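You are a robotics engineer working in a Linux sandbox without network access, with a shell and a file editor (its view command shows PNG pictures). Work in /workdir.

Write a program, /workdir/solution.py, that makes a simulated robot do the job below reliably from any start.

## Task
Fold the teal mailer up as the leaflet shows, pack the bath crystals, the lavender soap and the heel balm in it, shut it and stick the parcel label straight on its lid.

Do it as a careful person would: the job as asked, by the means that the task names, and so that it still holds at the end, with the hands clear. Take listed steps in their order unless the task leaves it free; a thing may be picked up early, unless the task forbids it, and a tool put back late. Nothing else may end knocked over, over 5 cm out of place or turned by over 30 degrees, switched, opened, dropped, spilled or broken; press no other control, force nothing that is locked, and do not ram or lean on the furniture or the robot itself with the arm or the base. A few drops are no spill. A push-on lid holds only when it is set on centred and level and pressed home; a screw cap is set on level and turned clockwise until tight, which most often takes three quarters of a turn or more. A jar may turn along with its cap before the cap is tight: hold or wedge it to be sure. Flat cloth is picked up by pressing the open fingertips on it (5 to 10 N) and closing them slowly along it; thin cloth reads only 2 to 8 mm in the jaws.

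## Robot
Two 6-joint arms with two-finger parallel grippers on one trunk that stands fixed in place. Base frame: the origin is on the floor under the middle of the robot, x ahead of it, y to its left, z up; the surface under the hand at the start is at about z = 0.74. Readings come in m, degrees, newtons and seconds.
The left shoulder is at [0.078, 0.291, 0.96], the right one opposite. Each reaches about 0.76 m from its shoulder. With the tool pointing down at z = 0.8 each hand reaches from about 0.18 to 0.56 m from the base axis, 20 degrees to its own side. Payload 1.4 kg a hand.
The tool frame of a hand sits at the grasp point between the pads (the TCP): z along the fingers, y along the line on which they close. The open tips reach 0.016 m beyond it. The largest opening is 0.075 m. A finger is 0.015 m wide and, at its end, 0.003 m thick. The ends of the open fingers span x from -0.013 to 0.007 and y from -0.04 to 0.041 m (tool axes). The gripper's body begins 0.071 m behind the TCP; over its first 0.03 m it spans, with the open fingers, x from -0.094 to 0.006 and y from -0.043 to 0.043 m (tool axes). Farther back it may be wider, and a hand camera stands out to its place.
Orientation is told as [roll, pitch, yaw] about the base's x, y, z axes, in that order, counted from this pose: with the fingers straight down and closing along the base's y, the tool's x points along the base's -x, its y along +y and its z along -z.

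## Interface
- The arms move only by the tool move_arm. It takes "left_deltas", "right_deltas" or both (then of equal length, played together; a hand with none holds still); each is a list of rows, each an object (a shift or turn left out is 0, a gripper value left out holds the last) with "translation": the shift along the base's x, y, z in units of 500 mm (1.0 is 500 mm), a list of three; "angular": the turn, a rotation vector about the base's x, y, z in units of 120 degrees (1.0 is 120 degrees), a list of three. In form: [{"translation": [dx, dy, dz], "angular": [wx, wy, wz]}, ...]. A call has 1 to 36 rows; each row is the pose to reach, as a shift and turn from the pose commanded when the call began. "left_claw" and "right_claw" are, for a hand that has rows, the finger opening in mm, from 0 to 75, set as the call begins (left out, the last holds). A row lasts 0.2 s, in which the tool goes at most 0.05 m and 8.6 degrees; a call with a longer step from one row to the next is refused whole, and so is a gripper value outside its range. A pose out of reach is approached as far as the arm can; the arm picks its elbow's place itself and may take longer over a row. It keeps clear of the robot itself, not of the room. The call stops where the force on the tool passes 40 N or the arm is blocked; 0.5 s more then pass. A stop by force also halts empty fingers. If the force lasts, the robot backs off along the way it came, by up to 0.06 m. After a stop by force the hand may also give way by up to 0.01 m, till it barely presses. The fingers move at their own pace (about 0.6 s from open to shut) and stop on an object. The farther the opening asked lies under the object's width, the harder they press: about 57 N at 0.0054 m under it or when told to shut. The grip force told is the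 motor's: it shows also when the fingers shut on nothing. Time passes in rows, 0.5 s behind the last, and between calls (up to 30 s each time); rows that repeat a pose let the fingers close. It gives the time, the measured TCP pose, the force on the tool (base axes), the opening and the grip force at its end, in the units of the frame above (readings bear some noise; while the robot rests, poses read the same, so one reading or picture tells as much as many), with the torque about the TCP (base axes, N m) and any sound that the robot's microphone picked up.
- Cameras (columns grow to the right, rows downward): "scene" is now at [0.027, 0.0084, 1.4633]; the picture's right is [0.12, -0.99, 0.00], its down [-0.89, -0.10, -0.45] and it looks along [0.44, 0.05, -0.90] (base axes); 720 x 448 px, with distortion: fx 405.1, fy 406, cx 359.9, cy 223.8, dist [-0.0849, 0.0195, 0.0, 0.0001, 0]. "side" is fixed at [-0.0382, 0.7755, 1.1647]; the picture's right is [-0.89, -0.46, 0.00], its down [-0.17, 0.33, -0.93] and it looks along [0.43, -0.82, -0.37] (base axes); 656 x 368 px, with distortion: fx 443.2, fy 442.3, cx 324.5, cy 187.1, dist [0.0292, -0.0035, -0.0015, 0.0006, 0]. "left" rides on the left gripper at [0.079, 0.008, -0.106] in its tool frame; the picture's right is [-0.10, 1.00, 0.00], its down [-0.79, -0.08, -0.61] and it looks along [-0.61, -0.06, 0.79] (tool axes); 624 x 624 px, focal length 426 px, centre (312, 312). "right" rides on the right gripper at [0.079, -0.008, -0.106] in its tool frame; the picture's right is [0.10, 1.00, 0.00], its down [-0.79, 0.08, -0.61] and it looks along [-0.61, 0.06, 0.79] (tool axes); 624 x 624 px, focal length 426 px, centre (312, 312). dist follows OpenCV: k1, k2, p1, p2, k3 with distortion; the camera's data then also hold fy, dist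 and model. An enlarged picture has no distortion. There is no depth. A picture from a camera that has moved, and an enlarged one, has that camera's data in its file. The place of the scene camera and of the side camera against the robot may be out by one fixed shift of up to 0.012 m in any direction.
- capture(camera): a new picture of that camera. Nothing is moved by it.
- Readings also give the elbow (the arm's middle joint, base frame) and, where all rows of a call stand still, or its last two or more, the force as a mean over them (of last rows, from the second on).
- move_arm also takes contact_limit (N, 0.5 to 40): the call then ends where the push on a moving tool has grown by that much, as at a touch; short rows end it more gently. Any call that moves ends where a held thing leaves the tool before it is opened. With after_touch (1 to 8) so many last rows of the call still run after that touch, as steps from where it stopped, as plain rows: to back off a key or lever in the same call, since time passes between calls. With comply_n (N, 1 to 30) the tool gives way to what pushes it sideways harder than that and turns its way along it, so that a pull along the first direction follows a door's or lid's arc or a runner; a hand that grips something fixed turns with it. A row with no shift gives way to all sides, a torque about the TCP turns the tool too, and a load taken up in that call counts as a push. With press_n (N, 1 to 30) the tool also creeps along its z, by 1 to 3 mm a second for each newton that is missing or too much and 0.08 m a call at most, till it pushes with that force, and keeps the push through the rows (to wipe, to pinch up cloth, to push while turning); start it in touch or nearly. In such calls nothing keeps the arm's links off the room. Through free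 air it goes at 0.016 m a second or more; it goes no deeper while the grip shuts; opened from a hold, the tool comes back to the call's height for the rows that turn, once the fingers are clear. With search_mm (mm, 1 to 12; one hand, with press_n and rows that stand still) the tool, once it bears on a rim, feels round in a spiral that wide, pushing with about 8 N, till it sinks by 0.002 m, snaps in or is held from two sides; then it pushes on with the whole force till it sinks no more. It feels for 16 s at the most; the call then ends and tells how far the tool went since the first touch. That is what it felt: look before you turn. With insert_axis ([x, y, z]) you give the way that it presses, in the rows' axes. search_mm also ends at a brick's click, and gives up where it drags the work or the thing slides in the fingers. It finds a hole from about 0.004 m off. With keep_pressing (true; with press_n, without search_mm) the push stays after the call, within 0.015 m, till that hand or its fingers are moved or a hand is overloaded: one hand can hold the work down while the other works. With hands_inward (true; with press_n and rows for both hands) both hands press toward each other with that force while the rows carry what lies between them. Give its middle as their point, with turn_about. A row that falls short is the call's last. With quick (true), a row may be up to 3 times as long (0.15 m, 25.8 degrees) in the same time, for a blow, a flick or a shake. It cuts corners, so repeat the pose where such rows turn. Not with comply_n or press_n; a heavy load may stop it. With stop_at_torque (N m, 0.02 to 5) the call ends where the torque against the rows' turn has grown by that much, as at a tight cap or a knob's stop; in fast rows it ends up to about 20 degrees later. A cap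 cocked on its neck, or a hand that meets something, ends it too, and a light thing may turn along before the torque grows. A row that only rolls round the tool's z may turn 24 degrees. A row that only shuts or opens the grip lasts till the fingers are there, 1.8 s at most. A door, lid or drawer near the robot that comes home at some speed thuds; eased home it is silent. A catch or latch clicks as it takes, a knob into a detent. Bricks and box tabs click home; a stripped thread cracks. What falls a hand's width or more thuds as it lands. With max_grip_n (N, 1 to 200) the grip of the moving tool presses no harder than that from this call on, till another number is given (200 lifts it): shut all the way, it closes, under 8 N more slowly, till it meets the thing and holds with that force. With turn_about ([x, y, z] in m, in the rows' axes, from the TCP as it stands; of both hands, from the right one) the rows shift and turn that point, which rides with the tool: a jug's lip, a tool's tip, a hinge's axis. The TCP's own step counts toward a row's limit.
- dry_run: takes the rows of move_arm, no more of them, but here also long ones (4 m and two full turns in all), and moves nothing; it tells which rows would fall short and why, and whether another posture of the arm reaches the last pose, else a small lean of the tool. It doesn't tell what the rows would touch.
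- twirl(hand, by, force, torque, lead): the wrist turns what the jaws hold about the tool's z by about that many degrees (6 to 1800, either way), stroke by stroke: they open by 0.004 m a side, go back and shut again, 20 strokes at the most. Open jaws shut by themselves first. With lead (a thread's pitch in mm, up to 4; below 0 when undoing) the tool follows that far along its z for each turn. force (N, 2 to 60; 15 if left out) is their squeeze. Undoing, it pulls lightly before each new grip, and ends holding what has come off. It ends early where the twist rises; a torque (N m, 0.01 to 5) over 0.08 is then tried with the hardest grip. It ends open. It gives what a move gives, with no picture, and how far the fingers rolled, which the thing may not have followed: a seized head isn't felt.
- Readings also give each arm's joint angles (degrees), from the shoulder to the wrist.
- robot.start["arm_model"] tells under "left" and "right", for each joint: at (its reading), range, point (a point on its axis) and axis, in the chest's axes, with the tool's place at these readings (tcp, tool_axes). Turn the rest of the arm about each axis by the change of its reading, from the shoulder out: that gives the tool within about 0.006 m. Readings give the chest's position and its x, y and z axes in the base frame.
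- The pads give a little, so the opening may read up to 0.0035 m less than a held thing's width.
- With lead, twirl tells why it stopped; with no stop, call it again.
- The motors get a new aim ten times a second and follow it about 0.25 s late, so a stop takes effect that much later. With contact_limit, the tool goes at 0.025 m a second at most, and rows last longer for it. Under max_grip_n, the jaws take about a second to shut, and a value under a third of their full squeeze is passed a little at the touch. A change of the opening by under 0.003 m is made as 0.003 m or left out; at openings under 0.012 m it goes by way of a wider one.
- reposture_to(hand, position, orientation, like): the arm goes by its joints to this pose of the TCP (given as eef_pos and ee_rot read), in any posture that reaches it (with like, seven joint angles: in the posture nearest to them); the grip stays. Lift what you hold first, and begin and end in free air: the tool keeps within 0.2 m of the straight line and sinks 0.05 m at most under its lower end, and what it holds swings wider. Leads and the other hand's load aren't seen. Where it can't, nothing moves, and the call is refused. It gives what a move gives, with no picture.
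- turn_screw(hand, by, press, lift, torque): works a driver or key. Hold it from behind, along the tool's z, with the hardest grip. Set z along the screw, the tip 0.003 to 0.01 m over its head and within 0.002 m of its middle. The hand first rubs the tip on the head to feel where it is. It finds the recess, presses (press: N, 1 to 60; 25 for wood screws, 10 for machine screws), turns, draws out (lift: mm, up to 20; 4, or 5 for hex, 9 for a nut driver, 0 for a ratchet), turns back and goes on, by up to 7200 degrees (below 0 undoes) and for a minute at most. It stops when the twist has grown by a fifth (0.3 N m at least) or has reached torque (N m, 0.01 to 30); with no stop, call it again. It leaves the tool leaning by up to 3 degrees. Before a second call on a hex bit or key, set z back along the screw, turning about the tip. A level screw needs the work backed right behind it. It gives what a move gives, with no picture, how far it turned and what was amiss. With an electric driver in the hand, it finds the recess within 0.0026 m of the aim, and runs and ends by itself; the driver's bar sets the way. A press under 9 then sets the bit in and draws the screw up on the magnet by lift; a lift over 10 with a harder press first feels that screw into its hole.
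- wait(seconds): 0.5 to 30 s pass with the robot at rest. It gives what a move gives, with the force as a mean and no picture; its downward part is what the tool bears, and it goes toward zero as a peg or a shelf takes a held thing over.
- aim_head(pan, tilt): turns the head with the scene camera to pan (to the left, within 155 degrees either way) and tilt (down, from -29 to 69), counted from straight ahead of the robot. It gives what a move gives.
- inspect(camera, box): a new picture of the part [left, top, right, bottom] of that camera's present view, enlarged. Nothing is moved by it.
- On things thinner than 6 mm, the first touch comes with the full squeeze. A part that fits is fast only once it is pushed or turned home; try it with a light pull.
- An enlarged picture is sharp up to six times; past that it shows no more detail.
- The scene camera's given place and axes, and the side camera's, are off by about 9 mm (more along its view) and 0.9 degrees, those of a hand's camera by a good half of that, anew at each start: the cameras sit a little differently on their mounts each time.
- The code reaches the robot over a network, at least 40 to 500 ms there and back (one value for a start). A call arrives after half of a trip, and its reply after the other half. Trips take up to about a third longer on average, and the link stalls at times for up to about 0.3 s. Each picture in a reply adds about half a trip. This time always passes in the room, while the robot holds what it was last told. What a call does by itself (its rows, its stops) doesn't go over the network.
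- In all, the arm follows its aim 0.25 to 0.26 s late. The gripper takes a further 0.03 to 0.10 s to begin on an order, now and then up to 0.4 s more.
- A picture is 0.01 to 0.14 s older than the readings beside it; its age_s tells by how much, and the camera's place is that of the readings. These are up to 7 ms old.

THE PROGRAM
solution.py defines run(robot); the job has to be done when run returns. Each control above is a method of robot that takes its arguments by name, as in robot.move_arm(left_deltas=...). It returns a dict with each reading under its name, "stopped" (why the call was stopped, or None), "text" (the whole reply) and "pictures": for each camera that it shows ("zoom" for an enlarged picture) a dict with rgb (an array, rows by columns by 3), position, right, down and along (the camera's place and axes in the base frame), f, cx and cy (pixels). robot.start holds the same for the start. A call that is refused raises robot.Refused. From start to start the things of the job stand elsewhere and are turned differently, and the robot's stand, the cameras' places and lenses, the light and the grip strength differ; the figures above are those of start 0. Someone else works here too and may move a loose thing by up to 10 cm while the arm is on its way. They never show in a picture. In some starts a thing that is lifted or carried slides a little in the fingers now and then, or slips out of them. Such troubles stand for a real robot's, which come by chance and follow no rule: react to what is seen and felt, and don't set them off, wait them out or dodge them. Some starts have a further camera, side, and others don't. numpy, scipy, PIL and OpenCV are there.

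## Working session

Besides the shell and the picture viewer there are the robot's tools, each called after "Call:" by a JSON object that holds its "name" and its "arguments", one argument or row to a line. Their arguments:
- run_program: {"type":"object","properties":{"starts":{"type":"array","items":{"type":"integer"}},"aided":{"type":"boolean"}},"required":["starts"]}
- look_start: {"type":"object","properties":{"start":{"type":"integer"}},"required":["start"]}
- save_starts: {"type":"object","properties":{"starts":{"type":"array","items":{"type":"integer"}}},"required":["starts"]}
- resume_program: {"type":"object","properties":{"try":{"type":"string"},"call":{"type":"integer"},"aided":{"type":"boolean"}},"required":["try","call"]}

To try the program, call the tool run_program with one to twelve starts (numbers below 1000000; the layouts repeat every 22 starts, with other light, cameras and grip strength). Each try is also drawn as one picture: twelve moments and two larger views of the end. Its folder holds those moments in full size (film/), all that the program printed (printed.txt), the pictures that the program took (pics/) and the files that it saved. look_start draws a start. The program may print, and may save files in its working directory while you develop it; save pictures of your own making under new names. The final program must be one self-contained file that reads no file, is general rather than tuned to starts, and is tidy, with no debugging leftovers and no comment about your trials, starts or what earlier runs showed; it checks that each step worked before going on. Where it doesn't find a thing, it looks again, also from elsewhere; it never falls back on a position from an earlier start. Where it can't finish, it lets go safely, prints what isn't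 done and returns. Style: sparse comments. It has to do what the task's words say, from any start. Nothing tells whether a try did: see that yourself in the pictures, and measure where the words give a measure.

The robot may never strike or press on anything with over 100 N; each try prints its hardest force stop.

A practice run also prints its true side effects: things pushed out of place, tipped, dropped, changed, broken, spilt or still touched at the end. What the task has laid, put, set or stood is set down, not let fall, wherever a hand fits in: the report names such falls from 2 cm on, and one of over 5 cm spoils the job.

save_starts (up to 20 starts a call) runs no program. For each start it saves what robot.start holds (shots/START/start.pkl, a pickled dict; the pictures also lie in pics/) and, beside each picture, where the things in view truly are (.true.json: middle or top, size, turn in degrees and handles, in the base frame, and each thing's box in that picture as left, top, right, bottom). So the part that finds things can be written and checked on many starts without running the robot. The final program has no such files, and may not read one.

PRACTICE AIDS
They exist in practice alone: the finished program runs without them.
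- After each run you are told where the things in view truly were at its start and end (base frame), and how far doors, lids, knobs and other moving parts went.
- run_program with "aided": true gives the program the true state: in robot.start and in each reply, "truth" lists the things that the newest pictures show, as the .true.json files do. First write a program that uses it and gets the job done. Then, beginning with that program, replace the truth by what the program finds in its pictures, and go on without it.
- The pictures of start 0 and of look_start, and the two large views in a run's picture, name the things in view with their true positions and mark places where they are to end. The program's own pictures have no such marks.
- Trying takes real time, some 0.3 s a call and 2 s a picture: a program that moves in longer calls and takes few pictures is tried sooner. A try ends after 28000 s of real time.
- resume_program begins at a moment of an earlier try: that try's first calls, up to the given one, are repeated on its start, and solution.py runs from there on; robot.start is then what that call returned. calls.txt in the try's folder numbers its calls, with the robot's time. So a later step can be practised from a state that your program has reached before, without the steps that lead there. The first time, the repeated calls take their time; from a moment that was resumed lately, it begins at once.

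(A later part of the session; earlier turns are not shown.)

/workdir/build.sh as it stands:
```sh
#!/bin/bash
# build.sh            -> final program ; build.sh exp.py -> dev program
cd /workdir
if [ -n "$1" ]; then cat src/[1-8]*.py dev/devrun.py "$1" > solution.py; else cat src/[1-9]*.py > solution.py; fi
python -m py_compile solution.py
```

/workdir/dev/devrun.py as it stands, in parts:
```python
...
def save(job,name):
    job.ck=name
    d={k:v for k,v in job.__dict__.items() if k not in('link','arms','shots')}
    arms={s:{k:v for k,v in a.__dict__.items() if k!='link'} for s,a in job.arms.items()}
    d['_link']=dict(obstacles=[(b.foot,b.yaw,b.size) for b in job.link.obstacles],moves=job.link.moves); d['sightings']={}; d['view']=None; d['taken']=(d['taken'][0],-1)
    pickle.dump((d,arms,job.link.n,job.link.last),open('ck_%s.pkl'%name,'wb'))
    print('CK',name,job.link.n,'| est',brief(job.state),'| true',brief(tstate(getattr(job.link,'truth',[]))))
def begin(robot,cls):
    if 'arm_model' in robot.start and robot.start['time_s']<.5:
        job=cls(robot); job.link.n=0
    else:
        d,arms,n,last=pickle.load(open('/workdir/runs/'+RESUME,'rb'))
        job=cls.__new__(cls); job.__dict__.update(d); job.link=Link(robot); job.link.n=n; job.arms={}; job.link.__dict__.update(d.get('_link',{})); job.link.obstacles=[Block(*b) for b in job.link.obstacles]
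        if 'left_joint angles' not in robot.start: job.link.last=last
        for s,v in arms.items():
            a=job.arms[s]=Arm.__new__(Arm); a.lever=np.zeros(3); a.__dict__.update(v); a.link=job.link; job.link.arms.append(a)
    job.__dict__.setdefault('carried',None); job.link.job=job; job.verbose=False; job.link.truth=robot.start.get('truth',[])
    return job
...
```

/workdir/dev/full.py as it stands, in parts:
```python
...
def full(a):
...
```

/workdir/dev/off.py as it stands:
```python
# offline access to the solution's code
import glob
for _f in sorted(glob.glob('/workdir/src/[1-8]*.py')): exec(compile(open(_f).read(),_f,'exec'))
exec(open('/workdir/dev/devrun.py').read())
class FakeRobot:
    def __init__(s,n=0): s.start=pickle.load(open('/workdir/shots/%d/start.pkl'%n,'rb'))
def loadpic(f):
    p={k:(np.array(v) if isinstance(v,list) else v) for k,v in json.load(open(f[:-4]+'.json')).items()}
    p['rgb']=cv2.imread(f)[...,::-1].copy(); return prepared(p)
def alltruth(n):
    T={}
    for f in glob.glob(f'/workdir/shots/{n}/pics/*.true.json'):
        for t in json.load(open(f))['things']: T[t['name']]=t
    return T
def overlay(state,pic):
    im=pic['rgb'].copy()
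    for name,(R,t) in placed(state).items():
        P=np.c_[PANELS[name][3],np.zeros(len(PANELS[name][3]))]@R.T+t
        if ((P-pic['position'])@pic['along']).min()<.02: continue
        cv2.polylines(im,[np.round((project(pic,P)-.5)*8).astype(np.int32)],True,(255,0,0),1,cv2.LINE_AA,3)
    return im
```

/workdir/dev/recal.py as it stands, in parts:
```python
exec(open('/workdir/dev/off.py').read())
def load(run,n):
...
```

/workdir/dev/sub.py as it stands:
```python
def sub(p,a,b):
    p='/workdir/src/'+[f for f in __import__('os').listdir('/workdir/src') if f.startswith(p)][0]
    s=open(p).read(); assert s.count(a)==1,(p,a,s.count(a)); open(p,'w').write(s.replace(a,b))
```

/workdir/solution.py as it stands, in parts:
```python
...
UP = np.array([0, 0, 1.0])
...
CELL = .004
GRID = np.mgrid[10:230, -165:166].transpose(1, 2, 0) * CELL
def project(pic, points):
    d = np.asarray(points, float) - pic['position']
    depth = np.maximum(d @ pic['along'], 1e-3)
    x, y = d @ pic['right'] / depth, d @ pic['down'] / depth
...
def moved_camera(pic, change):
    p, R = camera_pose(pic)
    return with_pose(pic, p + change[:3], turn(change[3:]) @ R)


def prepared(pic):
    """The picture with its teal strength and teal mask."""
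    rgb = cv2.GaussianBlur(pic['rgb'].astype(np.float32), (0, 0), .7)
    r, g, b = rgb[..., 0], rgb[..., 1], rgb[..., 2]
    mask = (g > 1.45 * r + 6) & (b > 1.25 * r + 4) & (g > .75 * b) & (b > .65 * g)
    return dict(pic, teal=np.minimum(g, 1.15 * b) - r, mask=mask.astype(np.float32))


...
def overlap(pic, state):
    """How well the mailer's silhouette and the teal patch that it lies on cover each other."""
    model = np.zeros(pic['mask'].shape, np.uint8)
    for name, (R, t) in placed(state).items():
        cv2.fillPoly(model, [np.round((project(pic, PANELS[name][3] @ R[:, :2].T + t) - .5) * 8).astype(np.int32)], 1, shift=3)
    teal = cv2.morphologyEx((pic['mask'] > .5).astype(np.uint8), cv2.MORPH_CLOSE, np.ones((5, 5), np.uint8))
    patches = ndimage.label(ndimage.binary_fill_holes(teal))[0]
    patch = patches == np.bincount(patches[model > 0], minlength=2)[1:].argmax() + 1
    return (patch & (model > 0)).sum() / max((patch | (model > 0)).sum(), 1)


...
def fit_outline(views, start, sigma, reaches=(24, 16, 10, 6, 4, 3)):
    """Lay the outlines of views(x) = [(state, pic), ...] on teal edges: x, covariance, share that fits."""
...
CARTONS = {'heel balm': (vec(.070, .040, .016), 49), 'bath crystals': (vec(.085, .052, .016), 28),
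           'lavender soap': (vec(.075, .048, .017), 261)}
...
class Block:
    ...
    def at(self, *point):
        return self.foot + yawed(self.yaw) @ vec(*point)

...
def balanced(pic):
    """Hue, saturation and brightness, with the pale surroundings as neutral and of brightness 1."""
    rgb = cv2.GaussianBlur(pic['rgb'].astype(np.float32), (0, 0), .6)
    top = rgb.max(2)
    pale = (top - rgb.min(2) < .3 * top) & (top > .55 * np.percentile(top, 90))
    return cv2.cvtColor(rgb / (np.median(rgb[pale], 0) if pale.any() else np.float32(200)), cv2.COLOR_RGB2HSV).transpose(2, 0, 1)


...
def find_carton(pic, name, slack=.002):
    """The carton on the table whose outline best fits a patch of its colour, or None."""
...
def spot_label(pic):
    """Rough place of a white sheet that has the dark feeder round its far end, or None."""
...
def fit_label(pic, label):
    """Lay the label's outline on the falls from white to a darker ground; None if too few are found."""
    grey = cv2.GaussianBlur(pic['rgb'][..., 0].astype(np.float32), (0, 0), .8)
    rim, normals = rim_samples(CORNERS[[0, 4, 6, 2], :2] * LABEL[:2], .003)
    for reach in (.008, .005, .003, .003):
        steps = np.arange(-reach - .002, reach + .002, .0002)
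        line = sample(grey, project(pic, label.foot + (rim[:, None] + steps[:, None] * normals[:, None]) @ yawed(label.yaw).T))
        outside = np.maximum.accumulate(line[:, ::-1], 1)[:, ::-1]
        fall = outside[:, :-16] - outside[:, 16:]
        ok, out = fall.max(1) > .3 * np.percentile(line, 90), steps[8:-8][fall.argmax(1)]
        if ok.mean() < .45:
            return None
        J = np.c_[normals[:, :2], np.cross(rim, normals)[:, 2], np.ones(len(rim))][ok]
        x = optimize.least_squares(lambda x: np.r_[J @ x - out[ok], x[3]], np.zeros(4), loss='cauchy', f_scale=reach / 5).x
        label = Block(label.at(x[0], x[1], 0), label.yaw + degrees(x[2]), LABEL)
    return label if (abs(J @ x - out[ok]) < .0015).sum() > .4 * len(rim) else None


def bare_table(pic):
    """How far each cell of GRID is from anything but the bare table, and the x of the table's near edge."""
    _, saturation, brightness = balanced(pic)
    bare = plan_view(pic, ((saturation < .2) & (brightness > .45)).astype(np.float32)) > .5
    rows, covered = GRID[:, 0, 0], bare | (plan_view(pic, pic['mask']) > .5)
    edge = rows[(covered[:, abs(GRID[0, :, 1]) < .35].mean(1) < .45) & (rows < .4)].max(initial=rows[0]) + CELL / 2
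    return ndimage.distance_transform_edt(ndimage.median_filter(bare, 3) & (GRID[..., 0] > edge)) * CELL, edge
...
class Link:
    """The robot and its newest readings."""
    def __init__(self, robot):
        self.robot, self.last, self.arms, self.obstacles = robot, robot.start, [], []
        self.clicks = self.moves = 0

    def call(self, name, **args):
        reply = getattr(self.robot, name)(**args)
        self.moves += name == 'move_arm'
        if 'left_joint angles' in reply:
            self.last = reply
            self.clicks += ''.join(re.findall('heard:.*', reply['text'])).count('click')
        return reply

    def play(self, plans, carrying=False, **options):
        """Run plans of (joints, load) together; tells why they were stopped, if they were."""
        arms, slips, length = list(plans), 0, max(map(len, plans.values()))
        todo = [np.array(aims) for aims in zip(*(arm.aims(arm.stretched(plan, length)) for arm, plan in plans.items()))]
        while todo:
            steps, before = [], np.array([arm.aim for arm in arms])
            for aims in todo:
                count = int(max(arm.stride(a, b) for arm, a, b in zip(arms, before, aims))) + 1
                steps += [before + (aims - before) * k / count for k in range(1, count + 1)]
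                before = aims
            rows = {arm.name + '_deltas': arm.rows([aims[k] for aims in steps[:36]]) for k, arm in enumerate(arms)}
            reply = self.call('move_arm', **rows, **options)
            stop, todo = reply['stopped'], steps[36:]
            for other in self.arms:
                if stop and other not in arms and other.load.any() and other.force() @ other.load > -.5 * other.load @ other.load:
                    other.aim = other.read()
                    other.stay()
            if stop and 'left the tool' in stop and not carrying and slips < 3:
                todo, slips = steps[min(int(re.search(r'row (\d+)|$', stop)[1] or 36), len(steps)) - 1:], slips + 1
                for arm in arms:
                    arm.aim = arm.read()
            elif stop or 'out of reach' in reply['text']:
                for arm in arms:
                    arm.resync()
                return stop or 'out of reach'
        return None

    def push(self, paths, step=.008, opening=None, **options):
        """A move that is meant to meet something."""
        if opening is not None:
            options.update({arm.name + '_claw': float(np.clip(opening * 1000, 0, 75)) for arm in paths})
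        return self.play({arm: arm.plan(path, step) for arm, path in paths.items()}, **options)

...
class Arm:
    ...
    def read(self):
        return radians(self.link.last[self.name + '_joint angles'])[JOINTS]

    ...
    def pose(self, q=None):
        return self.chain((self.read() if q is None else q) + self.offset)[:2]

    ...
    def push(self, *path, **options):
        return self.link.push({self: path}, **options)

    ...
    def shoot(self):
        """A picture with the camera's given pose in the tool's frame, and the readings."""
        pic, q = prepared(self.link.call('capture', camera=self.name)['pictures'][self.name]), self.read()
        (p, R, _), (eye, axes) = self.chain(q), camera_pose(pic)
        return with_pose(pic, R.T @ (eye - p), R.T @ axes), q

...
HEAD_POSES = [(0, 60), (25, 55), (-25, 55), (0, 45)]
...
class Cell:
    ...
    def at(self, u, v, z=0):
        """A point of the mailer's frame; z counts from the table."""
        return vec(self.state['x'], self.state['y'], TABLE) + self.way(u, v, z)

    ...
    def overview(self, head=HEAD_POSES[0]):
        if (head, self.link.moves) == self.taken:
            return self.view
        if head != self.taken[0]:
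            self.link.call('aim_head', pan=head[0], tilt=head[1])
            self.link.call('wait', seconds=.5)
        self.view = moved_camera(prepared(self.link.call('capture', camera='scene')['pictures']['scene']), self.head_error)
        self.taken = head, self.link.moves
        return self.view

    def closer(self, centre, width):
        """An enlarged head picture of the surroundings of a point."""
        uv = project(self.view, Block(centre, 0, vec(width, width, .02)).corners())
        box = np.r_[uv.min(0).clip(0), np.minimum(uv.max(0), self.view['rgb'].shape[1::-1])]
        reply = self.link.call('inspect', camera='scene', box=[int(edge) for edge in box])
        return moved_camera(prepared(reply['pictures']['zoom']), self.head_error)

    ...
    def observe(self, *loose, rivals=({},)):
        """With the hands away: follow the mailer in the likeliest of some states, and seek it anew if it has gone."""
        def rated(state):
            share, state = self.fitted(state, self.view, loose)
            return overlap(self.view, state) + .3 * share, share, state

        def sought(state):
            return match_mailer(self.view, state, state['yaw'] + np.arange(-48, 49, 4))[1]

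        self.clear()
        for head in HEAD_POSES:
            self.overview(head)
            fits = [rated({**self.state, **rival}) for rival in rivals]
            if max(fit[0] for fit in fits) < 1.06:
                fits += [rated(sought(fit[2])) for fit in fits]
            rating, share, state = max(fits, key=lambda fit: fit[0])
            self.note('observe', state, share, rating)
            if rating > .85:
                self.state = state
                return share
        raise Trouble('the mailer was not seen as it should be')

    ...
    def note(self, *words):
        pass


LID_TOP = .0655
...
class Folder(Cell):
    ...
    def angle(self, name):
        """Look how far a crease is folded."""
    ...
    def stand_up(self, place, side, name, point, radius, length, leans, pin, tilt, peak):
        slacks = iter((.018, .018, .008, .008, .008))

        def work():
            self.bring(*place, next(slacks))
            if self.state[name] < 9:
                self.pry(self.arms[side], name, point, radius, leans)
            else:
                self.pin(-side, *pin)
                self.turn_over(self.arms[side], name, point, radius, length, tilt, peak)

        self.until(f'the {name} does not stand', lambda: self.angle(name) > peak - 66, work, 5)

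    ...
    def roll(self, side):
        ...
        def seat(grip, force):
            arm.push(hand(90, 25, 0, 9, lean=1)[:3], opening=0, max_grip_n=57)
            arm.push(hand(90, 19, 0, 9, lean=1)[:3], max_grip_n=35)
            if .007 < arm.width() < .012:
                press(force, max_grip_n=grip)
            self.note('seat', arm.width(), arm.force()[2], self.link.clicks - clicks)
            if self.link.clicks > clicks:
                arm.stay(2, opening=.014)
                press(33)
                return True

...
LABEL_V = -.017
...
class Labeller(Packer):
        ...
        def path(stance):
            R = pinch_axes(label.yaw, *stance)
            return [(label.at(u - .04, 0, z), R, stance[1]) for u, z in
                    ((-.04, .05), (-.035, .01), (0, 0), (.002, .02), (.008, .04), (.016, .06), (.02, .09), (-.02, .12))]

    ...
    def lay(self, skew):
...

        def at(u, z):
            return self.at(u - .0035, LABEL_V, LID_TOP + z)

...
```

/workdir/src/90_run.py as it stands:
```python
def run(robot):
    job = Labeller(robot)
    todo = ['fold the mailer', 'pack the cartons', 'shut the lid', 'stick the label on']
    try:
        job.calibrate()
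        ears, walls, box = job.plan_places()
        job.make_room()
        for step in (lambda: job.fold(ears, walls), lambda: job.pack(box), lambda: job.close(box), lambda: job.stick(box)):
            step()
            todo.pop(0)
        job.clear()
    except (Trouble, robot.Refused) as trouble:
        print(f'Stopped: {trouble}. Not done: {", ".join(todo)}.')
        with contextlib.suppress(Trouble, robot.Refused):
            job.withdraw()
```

```bash
cd /workdir; cp -r src dev/src_098; python - <<'E'
exec(open('/workdir/dev/sub.py').read())
sub('30','''GRID = np.mgrid[10:230, -165:166].transpose(1, 2, 0) * CELL
''','''GRID = np.mgrid[10:230, -165:166].transpose(1, 2, 0) * CELL


''')
sub('30','''def prepared(pic):
    """The picture with its teal strength and teal mask."""
    rgb = cv2.GaussianBlur(pic['rgb'].astype(np.float32), (0, 0), .7)
    r, g, b = rgb[..., 0], rgb[..., 1], rgb[..., 2]
''','''def pale_colour(rgb, saturation):
    """The middling colour of a picture's light, nearly grey parts."""
    top = rgb.max(2)
    pale = (top - rgb.min(2) < saturation * top) & (top > .55 * np.percentile(top, 90))
    return np.median(rgb[pale], 0) if pale.any() else np.full(3, 200, np.float32)


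def colour_cast(rgb):
    rough = pale_colour(rgb.astype(np.float32), .42)
    cast = rough * pale_colour(rgb / rough, .2)
    return cast / cast[1]


def prepared(pic, cast=1):
    """The picture without its colour cast, and with its teal strength and teal mask."""
    rgb = pic['rgb'].astype(np.float32) / np.float32(cast)
    r, g, b = cv2.GaussianBlur(rgb, (0, 0), .7).transpose(2, 0, 1)
''')
sub('30','return dict(pic, teal=','return dict(pic, rgb=rgb, teal=')
sub('35','''    rgb = cv2.GaussianBlur(pic['rgb'].astype(np.float32), (0, 0), .6)
    top = rgb.max(2)
    pale = (top - rgb.min(2) < .3 * top) & (top > .55 * np.percentile(top, 90))
    return cv2.cvtColor(rgb / (np.median(rgb[pale], 0) if pale.any() else np.float32(200)), cv2.COLOR_RGB2HSV).transpose(2, 0, 1)
''','''    rgb = cv2.GaussianBlur(pic['rgb'], (0, 0), .6)
    return cv2.cvtColor(rgb / pale_colour(rgb, .3), cv2.COLOR_RGB2HSV).transpose(2, 0, 1)
''')
sub('35',"pic['rgb'][..., 0].astype(np.float32)","pic['rgb'][..., 0]")
sub('40','''        self.clicks = self.moves = 0
''','''        self.clicks = self.moves = 0
        self.casts = {camera: colour_cast(pic['rgb']) for camera, pic in robot.start['pictures'].items()}
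''')
sub('40','''    def play(self, plans, carrying=False, **options):''','''    def picture(self, camera, **part):
        reply = self.call('inspect' if part else 'capture', camera=camera, **part)
        return prepared(reply['pictures']['zoom' if part else camera], self.casts[camera])

    def play(self, plans, **options):''')
sub('40',"in stop and not carrying and slips","in stop and slips")
sub('40',"prepared(self.link.call('capture', camera=self.name)['pictures'][self.name])","self.link.picture(self.name)")
sub('50',"prepared(self.link.call('capture', camera='scene')['pictures']['scene'])","self.link.picture('scene')")
sub('50','''        reply = self.link.call('inspect', camera='scene', box=[int(edge) for edge in box])
        return moved_camera(prepared(reply['pictures']['zoom']), self.head_error)''','''        return moved_camera(self.link.picture('scene', box=[int(edge) for edge in box]), self.head_error)''')
sub('50','''        for head in HEAD_POSES:
            self.overview(head)
            fits =''','''        for head, least in zip(HEAD_POSES + HEAD_POSES[:1], (.85, .85, .85, .85, .72)):
            self.overview(head)
            fits =''')
sub('50','if rating > .85:','if rating > least:')
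sub('60','''            if self.link.clicks > clicks:
                arm.stay''','''            if self.link.clicks > clicks:
                arm.push((*arm.pose(arm.goal), -UP * 6))
                arm.stay''')
sub('60','self.angle(name) > peak - 66','self.angle(name) > peak - 64')
sub('80','''        def at(u, z):
            return self.at(u - .0035, LABEL_V, LID_TOP + z)''','''        def at(u, z):
            return self.at(u - .0025, LABEL_V + .003, LID_TOP + z)''')
sub('90','''    except (Trouble, robot.Refused) as trouble:''','''    except Exception as trouble:''')
s=open('dev/devrun.py').read()
s=s.replace("moves=job.link.moves)","moves=job.link.moves,casts=job.link.casts)")
s=s.replace("job.link=Link(robot); job.link.n=n;","robot.start.setdefault('pictures',{}); job.link=Link(robot); job.link.casts=dict(scene=1,left=1,right=1); job.link.n=n;")
open('dev/devrun.py','w').write(s)
s=open('dev/off.py').read()
s=s.replace("def loadpic(f):","def loadpic(f,cast=1):").replace("return prepared(p)","return prepared(p,cast)").replace("im=pic['rgb'].copy()","im=pic['rgb'].clip(0,255).astype(np.uint8)")
open('dev/off.py','w').write(s)
open('build.sh','w').write('''#!/bin/bash
# build.sh            -> final program ; build.sh exp.py -> dev program
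cd /workdir
if [ -n "$1" ]; then cat src/[1-8]*.py dev/devrun.py "$1" > solution.py; else python dev/final.py; fi
python -m py_compile solution.py
''')
open('dev/final.py','w').write('''import glob,re
s='\\n\\n\\n'.join(open(f).read().strip('\\n') for f in sorted(glob.glob('/workdir/src/[1-9]*.py')))+'\\n'
s=s.replace("except Trouble as trouble:\\n                self.note","except Trouble:\\n                self.note")
s=s.replace("\\n    def note(self, *words):\\n        pass\\n","")
s=re.sub(r"(?m)^ *self\\.note\\(.*\\n","",s)
assert 'note' not in s
open('/workdir/solution.py','w').write(s)
''')
E
cat > dev/t.py <<'E'
exec(open('/workdir/dev/off.py').read())
from multiprocessing import Pool
def one(d):
    out=[]
    f0=sorted(glob.glob(d+'/pics/*_scene.png')); first=cv2.imread(d+'/film/'+sorted(os.listdir(d+'/film'))[0]) 
    cast=colour_cast(cv2.imread(f0[0])[...,::-1])
    for ck in('tilt','stick','fold'):
        if not os.path.exists(d+'/ck_%s.pkl'%ck): ck_='close'
        else: ck_=ck
        D,_,n,_=pickle.load(open(d+'/ck_%s.pkl'%ck_,'rb'))
        # picture taken last before that checkpoint
        caps=[l.split()[0] for l in open(d+'/calls.txt') if 'capture' in l or 'inspect' in l]
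        pics=sorted((f for f in glob.glob(d+'/pics/*.png') if not os.path.basename(f).startswith('000')),key=lambda f:int(os.path.basename(f).split('_')[0]))
        if len(caps)!=len(pics): return d,len(caps),len(pics)
        f=[f for c,f in zip(caps,pics) if (int(c)<=n or ck_!=ck) and 'scene' in f][-1]; r=[]
        for c in(1,cast):
            p=moved_camera(loadpic(f,c),D['head_error']); S=D['state']; K=['x','y','yaw']
            x,_,share=fit_outline(lambda x:[({**S,**dict(zip(K,x))},p)],[S[k] for k in K],[.01,.01,3],(16,10,6,4,3)); r.append('%.2f'%(overlap(p,{**S,**dict(zip(K,x))})+.3*share))
        out.append(ck+' '+'>'.join(r))
    return d[-7:],cast.round(2),*out
with Pool(2) as p:
    for r in p.map(one,sorted(glob.glob('/workdir/runs/098_*'))): print(*r)
C=np.array([[colour_cast(FakeRobot(int(d.split('/')[-1])).start['pictures'][c]['rgb']) for c in('scene','left','right')] for d in sorted(glob.glob('/workdir/shots/*'))])
print(C.min(0),C.max(0)); k=C[:,1,0].argmin(); print(sorted(glob.glob('/workdir/shots/*'))[k],C[k])
E
python dev/t.py
```

```text
start22 [1.07 1.   0.89] tilt 1.21>1.22 stick 0.90>0.89 fold 1.23>1.24
start25 [1.04 1.   0.93] tilt 1.21>1.22 stick 0.89>0.89 fold 1.24>1.25
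start27 [1.01 1.   0.91] tilt 1.21>1.21 stick 0.90>0.90 fold 1.25>1.25
start31 [1.05 1.   0.9 ] tilt 1.21>1.22 stick 0.85>0.85 fold 1.23>1.24
start32 [1.02 1.   0.93] tilt 1.23>1.24 stick 1.20>1.20 fold 1.25>1.25
start33 [1.03 1.   0.94] tilt 1.21>1.22 stick 0.89>0.88 fold 1.23>1.24
start36 [0.97 1.   0.94] tilt 1.23>1.23 stick 0.93>0.93 fold 1.25>1.25
start38 [1.13 1.   0.9 ] tilt 1.21>1.22 stick 1.20>1.19 fold 1.23>1.25
start39 [1.23 1.   0.82] tilt 1.16>1.21 stick 0.84>0.83 fold 1.20>1.23
start40 [1.02 1.   0.96] tilt 1.23>1.23 stick 0.90>0.90 fold 1.24>1.24
start41 [1.02 1.   0.93] tilt 1.22>1.22 stick 0.92>0.92 fold 1.25>1.25
start42 [1.03 1.   0.9 ] tilt 1.22>1.23 stick 0.92>0.92 fold 1.25>1.25
[[0.9661 1.     0.8544]
 [0.8514 1.     0.8625]
 [0.953  1.     0.8547]] [[1.1358 1.     1.0299]
 [1.1053 1.     1.0229]
 [1.1163 1.     0.9866]]
/workdir/shots/5 [[0.9944 1.     0.9   ]
 [0.8514 1.     1.0229]
 [1.0775 1.     0.8803]]
```

```bash
cd /workdir; cat > dev/t.py <<'E'
exec(open('/workdir/dev/off.py').read())
D=sorted(glob.glob('/workdir/shots/*')); R=[]
for d in D:
    P=FakeRobot(int(d.split('/')[-1])).start['pictures']
    for c in('left','right'): R.append((colour_cast(P[c]['rgb']),d[15:],c,P[c]['rgb']))
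R.sort(key=lambda r:r[0][0]); ims=[]
for r in R[:3]+R[-1:]:
    print(r[:3]); a=r[3]; ims.append(np.vstack([cv2.resize(x,(300,300)) for x in(a,(a/r[0]).clip(0,255).astype(np.uint8))]))
cv2.imwrite('/tmp/a.png',np.hstack(ims)[...,::-1])
E
python dev/t.py
```

```text
(array([0.8514, 1.    , 1.0229], dtype=float32), '5', 'left')
(array([0.9526, 1.    , 0.9684], dtype=float32), '109', 'left')
(array([0.953 , 1.    , 0.9866], dtype=float32), '139', 'right')
(array([1.1163, 1.    , 0.8547], dtype=float32), '21', 'right')
```

View /tmp/a.png

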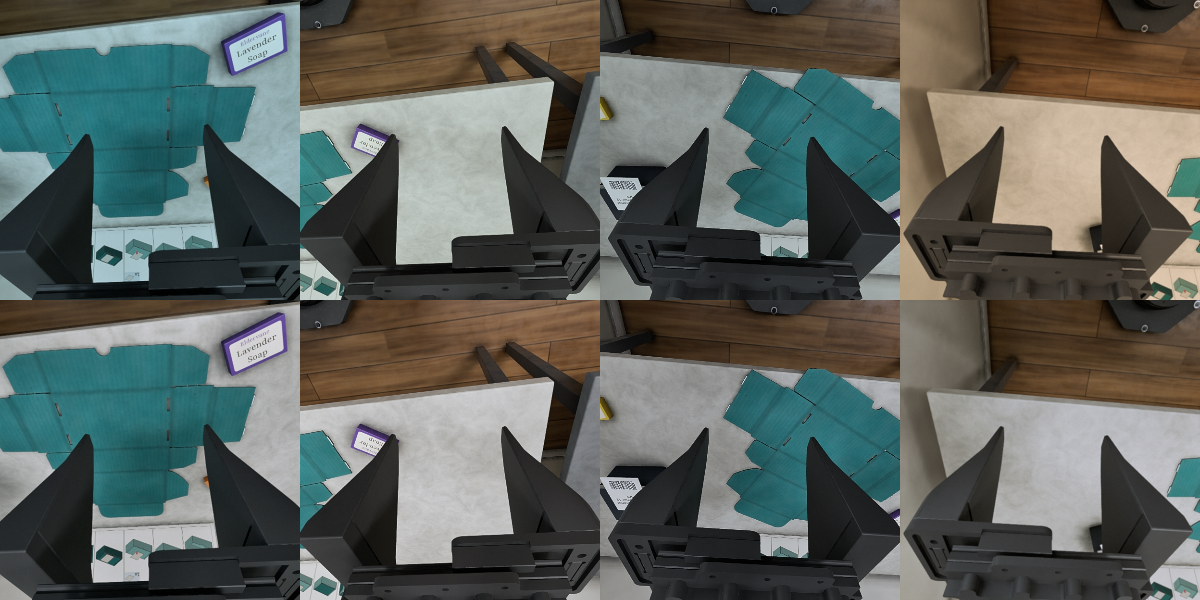

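```bash
cd /workdir; python - <<'E'
exec(open('/workdir/dev/sub.py').read())
sub('30','''    return (patch & (model > 0)).sum()''','''    if state.get('lid', 0) > 80 and patch.any():
        patch = cv2.fillConvexPoly(np.zeros_like(model), cv2.convexHull(np.argwhere(patch)[:, ::-1].astype(np.int32)), 1) > 0
    return (patch & (model > 0)).sum()''')
E
cat > dev/t.py <<'E'
exec(open('/workdir/dev/off.py').read())
from multiprocessing import Pool
def one(n):
    T=alltruth(n); P=FakeRobot(n).start['pictures']; r=[]
    for c in('scene','left','right'):
      for cast in(1,colour_cast(P[c]['rgb'])):
        p=prepared(P[c],cast); ok=bad=0
        for k in CARTONS:
            b=find_carton(p,k,.003)
            if b and k in T: g=norm(b.foot[:2]-T[k]['centre'][:2])<.045; ok+=g; bad+=not g
        r+=[ok,bad]
        if c=='scene':
            l=spot_label(p); g=bool(l) and 'parcel label' in T and norm(l.foot[:2]-T['parcel label']['centre'][:2])<.03; r+=[g,bool(l) and not g,bare_table(p)[1]]
    return r
N=[int(d.split('/')[-1]) for d in glob.glob('/workdir/shots/*')]
with Pool(2) as p: A=np.array(p.map(one,N),float)
print(A.sum(0)); print(abs(A[:,4]-A[:,9]).max())
E
python dev/t.py; ./build.sh; wc solution.py; python -m pyflakes solution.py 2>&1 | head; awk 'length>150' solution.py | wc -l; grep -n "#" solution.py
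```

```text
[119.      0.     24.     38.     16.156 119.      0.     25.     37.     16.156  59.      3.     59.      3.     41.      2.     41.      2.   ]
0.0
 1757 10883 85601 solution.py
python3.13: No module named pyflakes
1
1437:# Strips (u from, u to, half width) that the mailer and the hands take up: just over the table, and up to the feeder's top.
1442:# Where each carton goes (v, z): the smallest lies on the largest, so that the lid's wings find the floor free.
```

```bash
cd /workdir; cp solution.py dev/final_099.py; tail -20 solution.py
```

```text
        u, _, yaw = self.label_on_lid() or (1, 0, 0)
        if abs(u) > .012 or abs(yaw) > 5:
            raise Trouble('the label does not lie straight on the lid')


def run(robot):
    job = Labeller(robot)
    todo = ['fold the mailer', 'pack the cartons', 'shut the lid', 'stick the label on']
    try:
        job.calibrate()
        ears, walls, box = job.plan_places()
        job.make_room()
        for step in (lambda: job.fold(ears, walls), lambda: job.pack(box), lambda: job.close(box), lambda: job.stick(box)):
            step()
            todo.pop(0)
        job.clear()
    except Exception as trouble:
        print(f'Stopped: {trouble}. Not done: {", ".join(todo)}.')
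        with contextlib.suppress(Trouble, robot.Refused):
            job.withdraw()
```

Call:
{"name": "run_program", "arguments": {
  "starts": [200,201,202,203,204,205,206,207,208,209,210,211]
}}

```text
start 200: the program ran to its end; ended at 1700 s after 836 calls; force stops 0; side effects: none; picture: runs/101_start200/film.png
truly, at the start (base frame, m): teal mailer middle [0.46, -0.075, 0.741], turned -110.0 degrees; bath crystals middle [0.606, 0.224, 0.748], turned -6.0 degrees; teal mailer inside top [0.463, -0.077, 0.743], turned -110.0 degrees; lavender soap middle [0.464, 0.207, 0.748], turned 101.0 degrees; heel balm middle [0.33, -0.368, 0.748], turned -67.0 degrees; parcel label middle [0.554, -0.35, 0.815], turned -91.0 degrees; teal mailer right front ear middle [0.335, -0.16, 0.741], turned to -0.0 degrees (shut 90.0, open 0.0); teal mailer right outer wall middle [0.416, -0.198, 0.741], turned to -0.0 degrees (shut 90.0, open 0.0); teal mailer right wall top middle [0.404, -0.231, 0.741], turned to 0.0 degrees (shut 90.0, open 0.0); teal mailer right inner wall middle [0.393, -0.263, 0.741], turned to 0.0 degrees (shut 90.0, open 0.0); teal mailer front wall middle [0.375, -0.045, 0.741], turned to 0.0 degrees (shut 90.0, open 0.0); teal mailer right back ear middle [0.503, -0.219, 0.741], turned to 0.0 degrees (shut 90.0, open 0.0); teal mailer back wall middle [0.545, -0.106, 0.741], turned to -0.0 degrees (shut 90.0, open 0.0); teal mailer left front ear middle [0.416, 0.069, 0.741], turned to -0.0 degrees (shut 90.0, open 0.0); teal mailer right lid wing middle [0.592, -0.24, 0.741], turned to 0.0 degrees (shut 90.0, open 0.0); label feeder middle [0.587, -0.35, 0.777], turned -91.0 degrees
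truly, at the end (base frame, m): teal mailer middle [0.389, -0.001, 0.741], turned -89.0 degrees; bath crystals middle [0.393, 0.032, 0.751], turned 0.0 degrees; teal mailer inside top [0.393, -0.001, 0.743], turned -89.0 degrees; lavender soap middle [0.392, -0.035, 0.751], turned -179.0 degrees; heel balm middle [0.392, 0.027, 0.767], turned 1.0 degrees; parcel label middle [0.395, -0.02, 0.805], turned -89.0 degrees; label feeder middle [0.587, -0.35, 0.777], turned -91.0 degrees; teal mailer right wall top middle [0.391, -0.096, 0.805], turned to 89.7 degrees (shut 90.0, open 0.0); teal mailer right front ear middle [0.358, -0.097, 0.772], turned to 89.5 degrees (shut 90.0, open 0.0); teal mailer left wall top middle [0.387, 0.094, 0.805], turned to 87.8 degrees (shut 90.0, open 0.0); teal mailer right outer wall middle [0.391, -0.099, 0.773], turned to 89.6 degrees (shut 90.0, open 0.0); teal mailer left front ear middle [0.354, 0.094, 0.772], turned to 89.5 degrees (shut 90.0, open 0.0); teal mailer right inner wall middle [0.391, -0.092, 0.774], turned to 89.7 degrees (shut 90.0, open 0.0); teal mailer right lid wing middle [0.392, -0.088, 0.779], turned to 90.5 degrees (shut 90.0, open 0.0); teal mailer left outer wall middle [0.387, 0.098, 0.773], turned to 89.6 degrees (shut 90.0, open 0.0); teal mailer left inner wall middle [0.387, 0.09, 0.774], turned to 91.6 degrees (shut 90.0, open 0.0)
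truly, parts that move: teal mailer right front ear turns from 90 (shut) to 0 (open) degrees: -0 at the start, -27 to 151.3 on the way, 89.5 at the end; teal mailer right outer wall turns from 90 (shut) to 0 (open) degrees: -0 at the start, -0.1 to 90.4 on the way, 89.6 at the end; teal mailer right wall top turns from 90 (shut) to 0 (open) degrees: 0 at the start, 0 to 99.3 on the way, 89.7 at the end; teal mailer right inner wall turns from 90 (shut) to 0 (open) degrees: 0 at the start, 0 to 106.9 on the way, 89.7 at the end; teal mailer front wall turns from 90 (shut) to 0 (open) degrees: 0 at the start, 0 to 146 on the way, 89.4 at the end; teal mailer right back ear turns from 90 (shut) to 0 (open) degrees: 0 at the start, 0 to 159.1 on the way, 89.5 at the end; teal mailer back wall turns from 90 (shut) to 0 (open) degrees: -0 at the start, -0 to 91.2 on the way, 90.8 at the end; teal mailer left front ear turns from 90 (shut) to 0 (open) degrees: -0 at the start, -27 to 150.7 on the way, 89.5 at the end

start 201: the program ran to its end; ended at 1727 s after 874 calls; force stops 0; side effects: none; picture: runs/101_start201/film.png
truly, at the start (base frame, m): teal mailer middle [0.436, 0.048, 0.741], turned -120.0 degrees; bath crystals middle [0.625, 0.349, 0.748], turned -175.0 degrees; teal mailer inside top [0.44, 0.046, 0.743], turned -120.0 degrees; lavender soap middle [0.386, 0.401, 0.748], turned 61.0 degrees; heel balm middle [0.376, -0.28, 0.748], turned 94.0 degrees; parcel label middle [0.518, -0.328, 0.815], turned -87.0 degrees; teal mailer right inner wall middle [0.336, -0.123, 0.741], turned to 0.0 degrees (shut 90.0, open 0.0); teal mailer right wall top middle [0.353, -0.094, 0.741], turned to 0.0 degrees (shut 90.0, open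 0.0); teal mailer right outer wall middle [0.371, -0.064, 0.741], turned to -0.0 degrees (shut 90.0, open 0.0); teal mailer right front ear middle [0.298, -0.011, 0.741], turned to -0.0 degrees (shut 90.0, open 0.0); teal mailer left front ear middle [0.421, 0.198, 0.741], turned to -0.0 degrees (shut 90.0, open 0.0); teal mailer front wall middle [0.359, 0.094, 0.741], turned to 0.0 degrees (shut 90.0, open 0.0); teal mailer right back ear middle [0.452, -0.101, 0.741], turned to 0.0 degrees (shut 90.0, open 0.0); teal mailer left outer wall middle [0.502, 0.161, 0.741], turned to -0.0 degrees (shut 90.0, open 0.0); teal mailer left wall top middle [0.52, 0.191, 0.741], turned to 0.0 degrees (shut 90.0, open 0.0); teal mailer left inner wall middle [0.537, 0.22, 0.741], turned to 0.0 degrees (shut 90.0, open 0.0)
truly, at the end (base frame, m): teal mailer middle [0.392, -0.006, 0.741], turned -89.0 degrees; bath crystals middle [0.397, 0.028, 0.751], turned 179.0 degrees; teal mailer inside top [0.396, -0.005, 0.743], turned -89.0 degrees; lavender soap middle [0.393, -0.038, 0.751], turned 0.0 degrees; heel balm middle [0.402, 0.023, 0.767], turned -179.0 degrees; parcel label middle [0.395, -0.02, 0.805], turned -89.0 degrees; label feeder middle [0.551, -0.327, 0.777], turned -87.0 degrees; teal mailer right wall top middle [0.393, -0.101, 0.805], turned to 89.2 degrees (shut 90.0, open 0.0); teal mailer right front ear middle [0.36, -0.101, 0.772], turned to 89.5 degrees (shut 90.0, open 0.0); teal mailer left wall top middle [0.391, 0.09, 0.805], turned to 88.4 degrees (shut 90.0, open 0.0); teal mailer right outer wall middle [0.393, -0.104, 0.773], turned to 89.6 degrees (shut 90.0, open 0.0); teal mailer left front ear middle [0.358, 0.089, 0.772], turned to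 89.5 degrees (shut 90.0, open 0.0); teal mailer right inner wall middle [0.393, -0.097, 0.774], turned to 90.1 degrees (shut 90.0, open 0.0); teal mailer right lid wing middle [0.394, -0.091, 0.779], turned to 92.6 degrees (shut 90.0, open 0.0); teal mailer left outer wall middle [0.391, 0.093, 0.773], turned to 89.6 degrees (shut 90.0, open 0.0); teal mailer right back ear middle [0.425, -0.1, 0.771], turned to 89.5 degrees (shut 90.0, open 0.0)
truly, parts that move: teal mailer right inner wall turns from 90 (shut) to 0 (open) degrees: 0 at the start, 0 to 111.8 on the way, 90.1 at the end; teal mailer right wall top turns from 90 (shut) to 0 (open) degrees: 0 at the start, 0 to 99.1 on the way, 89.2 at the end; teal mailer right outer wall turns from 90 (shut) to 0 (open) degrees: -0 at the start, -0.1 to 90.4 on the way, 89.6 at the end; teal mailer right front ear turns from 90 (shut) to 0 (open) degrees: -0 at the start, -20.5 to 151.6 on the way, 89.5 at the end; teal mailer left front ear turns from 90 (shut) to 0 (open) degrees: -0 at the start, -20.5 to 151.7 on the way, 89.5 at the end; teal mailer front wall turns from 90 (shut) to 0 (open) degrees: 0 at the start, 0 to 143.7 on the way, 89.4 at the end; teal mailer right back ear turns from 90 (shut) to 0 (open) degrees: 0 at the start, 0 to 156.3 on the way, 89.5 at the end; teal mailer left outer wall turns from 90 (shut) to 0 (open) degrees: -0 at the start, -0.1 to 90.4 on the way, 89.6 at the end

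start 202: the program ran to its end; ended at 1913 s after 906 calls; force stops 0; side effects: none; picture: runs/101_start202/film.png
truly, at the start (base frame, m): teal mailer middle [0.464, 0.092, 0.741], turned -56.0 degrees; bath crystals middle [0.656, 0.384, 0.748], turned 33.0 degrees; teal mailer inside top [0.468, 0.095, 0.743], turned -56.0 degrees; lavender soap middle [0.532, 0.431, 0.748], turned -21.0 degrees; heel balm middle [0.447, -0.185, 0.748], turned -79.0 degrees; parcel label middle [0.682, -0.272, 0.815], turned -62.0 degrees; teal mailer left inner wall middle [0.352, 0.257, 0.741], turned to 0.0 degrees (shut 90.0, open 0.0); teal mailer left wall top middle [0.371, 0.228, 0.741], turned to 0.0 degrees (shut 90.0, open 0.0); teal mailer left outer wall middle [0.391, 0.2, 0.741], turned to -0.0 degrees (shut 90.0, open 0.0); teal mailer left front ear middle [0.322, 0.142, 0.741], turned to -0.0 degrees (shut 90.0, open 0.0); teal mailer front wall middle [0.39, 0.041, 0.741], turned to 0.0 degrees (shut 90.0, open 0.0); teal mailer left back ear middle [0.469, 0.243, 0.741], turned to 0.0 degrees (shut 90.0, open 0.0); teal mailer right front ear middle [0.46, -0.058, 0.741], turned to -0.0 degrees (shut 90.0, open 0.0); teal mailer left lid wing middle [0.551, 0.285, 0.741], turned to 0.0 degrees (shut 90.0, open 0.0); teal mailer back wall middle [0.539, 0.144, 0.741], turned to -0.0 degrees (shut 90.0, open 0.0); teal mailer right outer wall middle [0.538, -0.015, 0.741], turned to -0.0 degrees (shut 90.0, open 0.0)
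truly, at the end (base frame, m): teal mailer middle [0.403, -0.001, 0.741], turned -89.0 degrees; bath crystals middle [0.404, 0.03, 0.751], turned 0.0 degrees; teal mailer inside top [0.407, -0.001, 0.743], turned -89.0 degrees; lavender soap middle [0.405, -0.037, 0.751], turned -1.0 degrees; heel balm middle [0.411, 0.028, 0.767], turned -179.0 degrees; parcel label middle [0.409, -0.016, 0.804], turned -90.0 degrees; teal mailer right wall top middle [0.404, -0.097, 0.805], turned to 90.1 degrees (shut 90.0, open 0.0); teal mailer right front ear middle [0.371, -0.097, 0.772], turned to 89.5 degrees (shut 90.0, open 0.0); teal mailer left wall top middle [0.402, 0.094, 0.805], turned to 88.5 degrees (shut 90.0, open 0.0); teal mailer right outer wall middle [0.404, -0.1, 0.773], turned to 89.6 degrees (shut 90.0, open 0.0); teal mailer right inner wall middle [0.404, -0.093, 0.774], turned to 89.3 degrees (shut 90.0, open 0.0); teal mailer left front ear middle [0.369, 0.093, 0.772], turned to 89.5 degrees (shut 90.0, open 0.0); teal mailer right lid wing middle [0.405, -0.089, 0.779], turned to 89.1 degrees (shut 90.0, open 0.0); teal mailer left outer wall middle [0.402, 0.097, 0.773], turned to 89.6 degrees (shut 90.0, open 0.0); teal mailer right back ear middle [0.436, -0.096, 0.771], turned to 89.5 degrees (shut 90.0, open 0.0); teal mailer left inner wall middle [0.402, 0.09, 0.774], turned to 90.9 degrees (shut 90.0, open 0.0)
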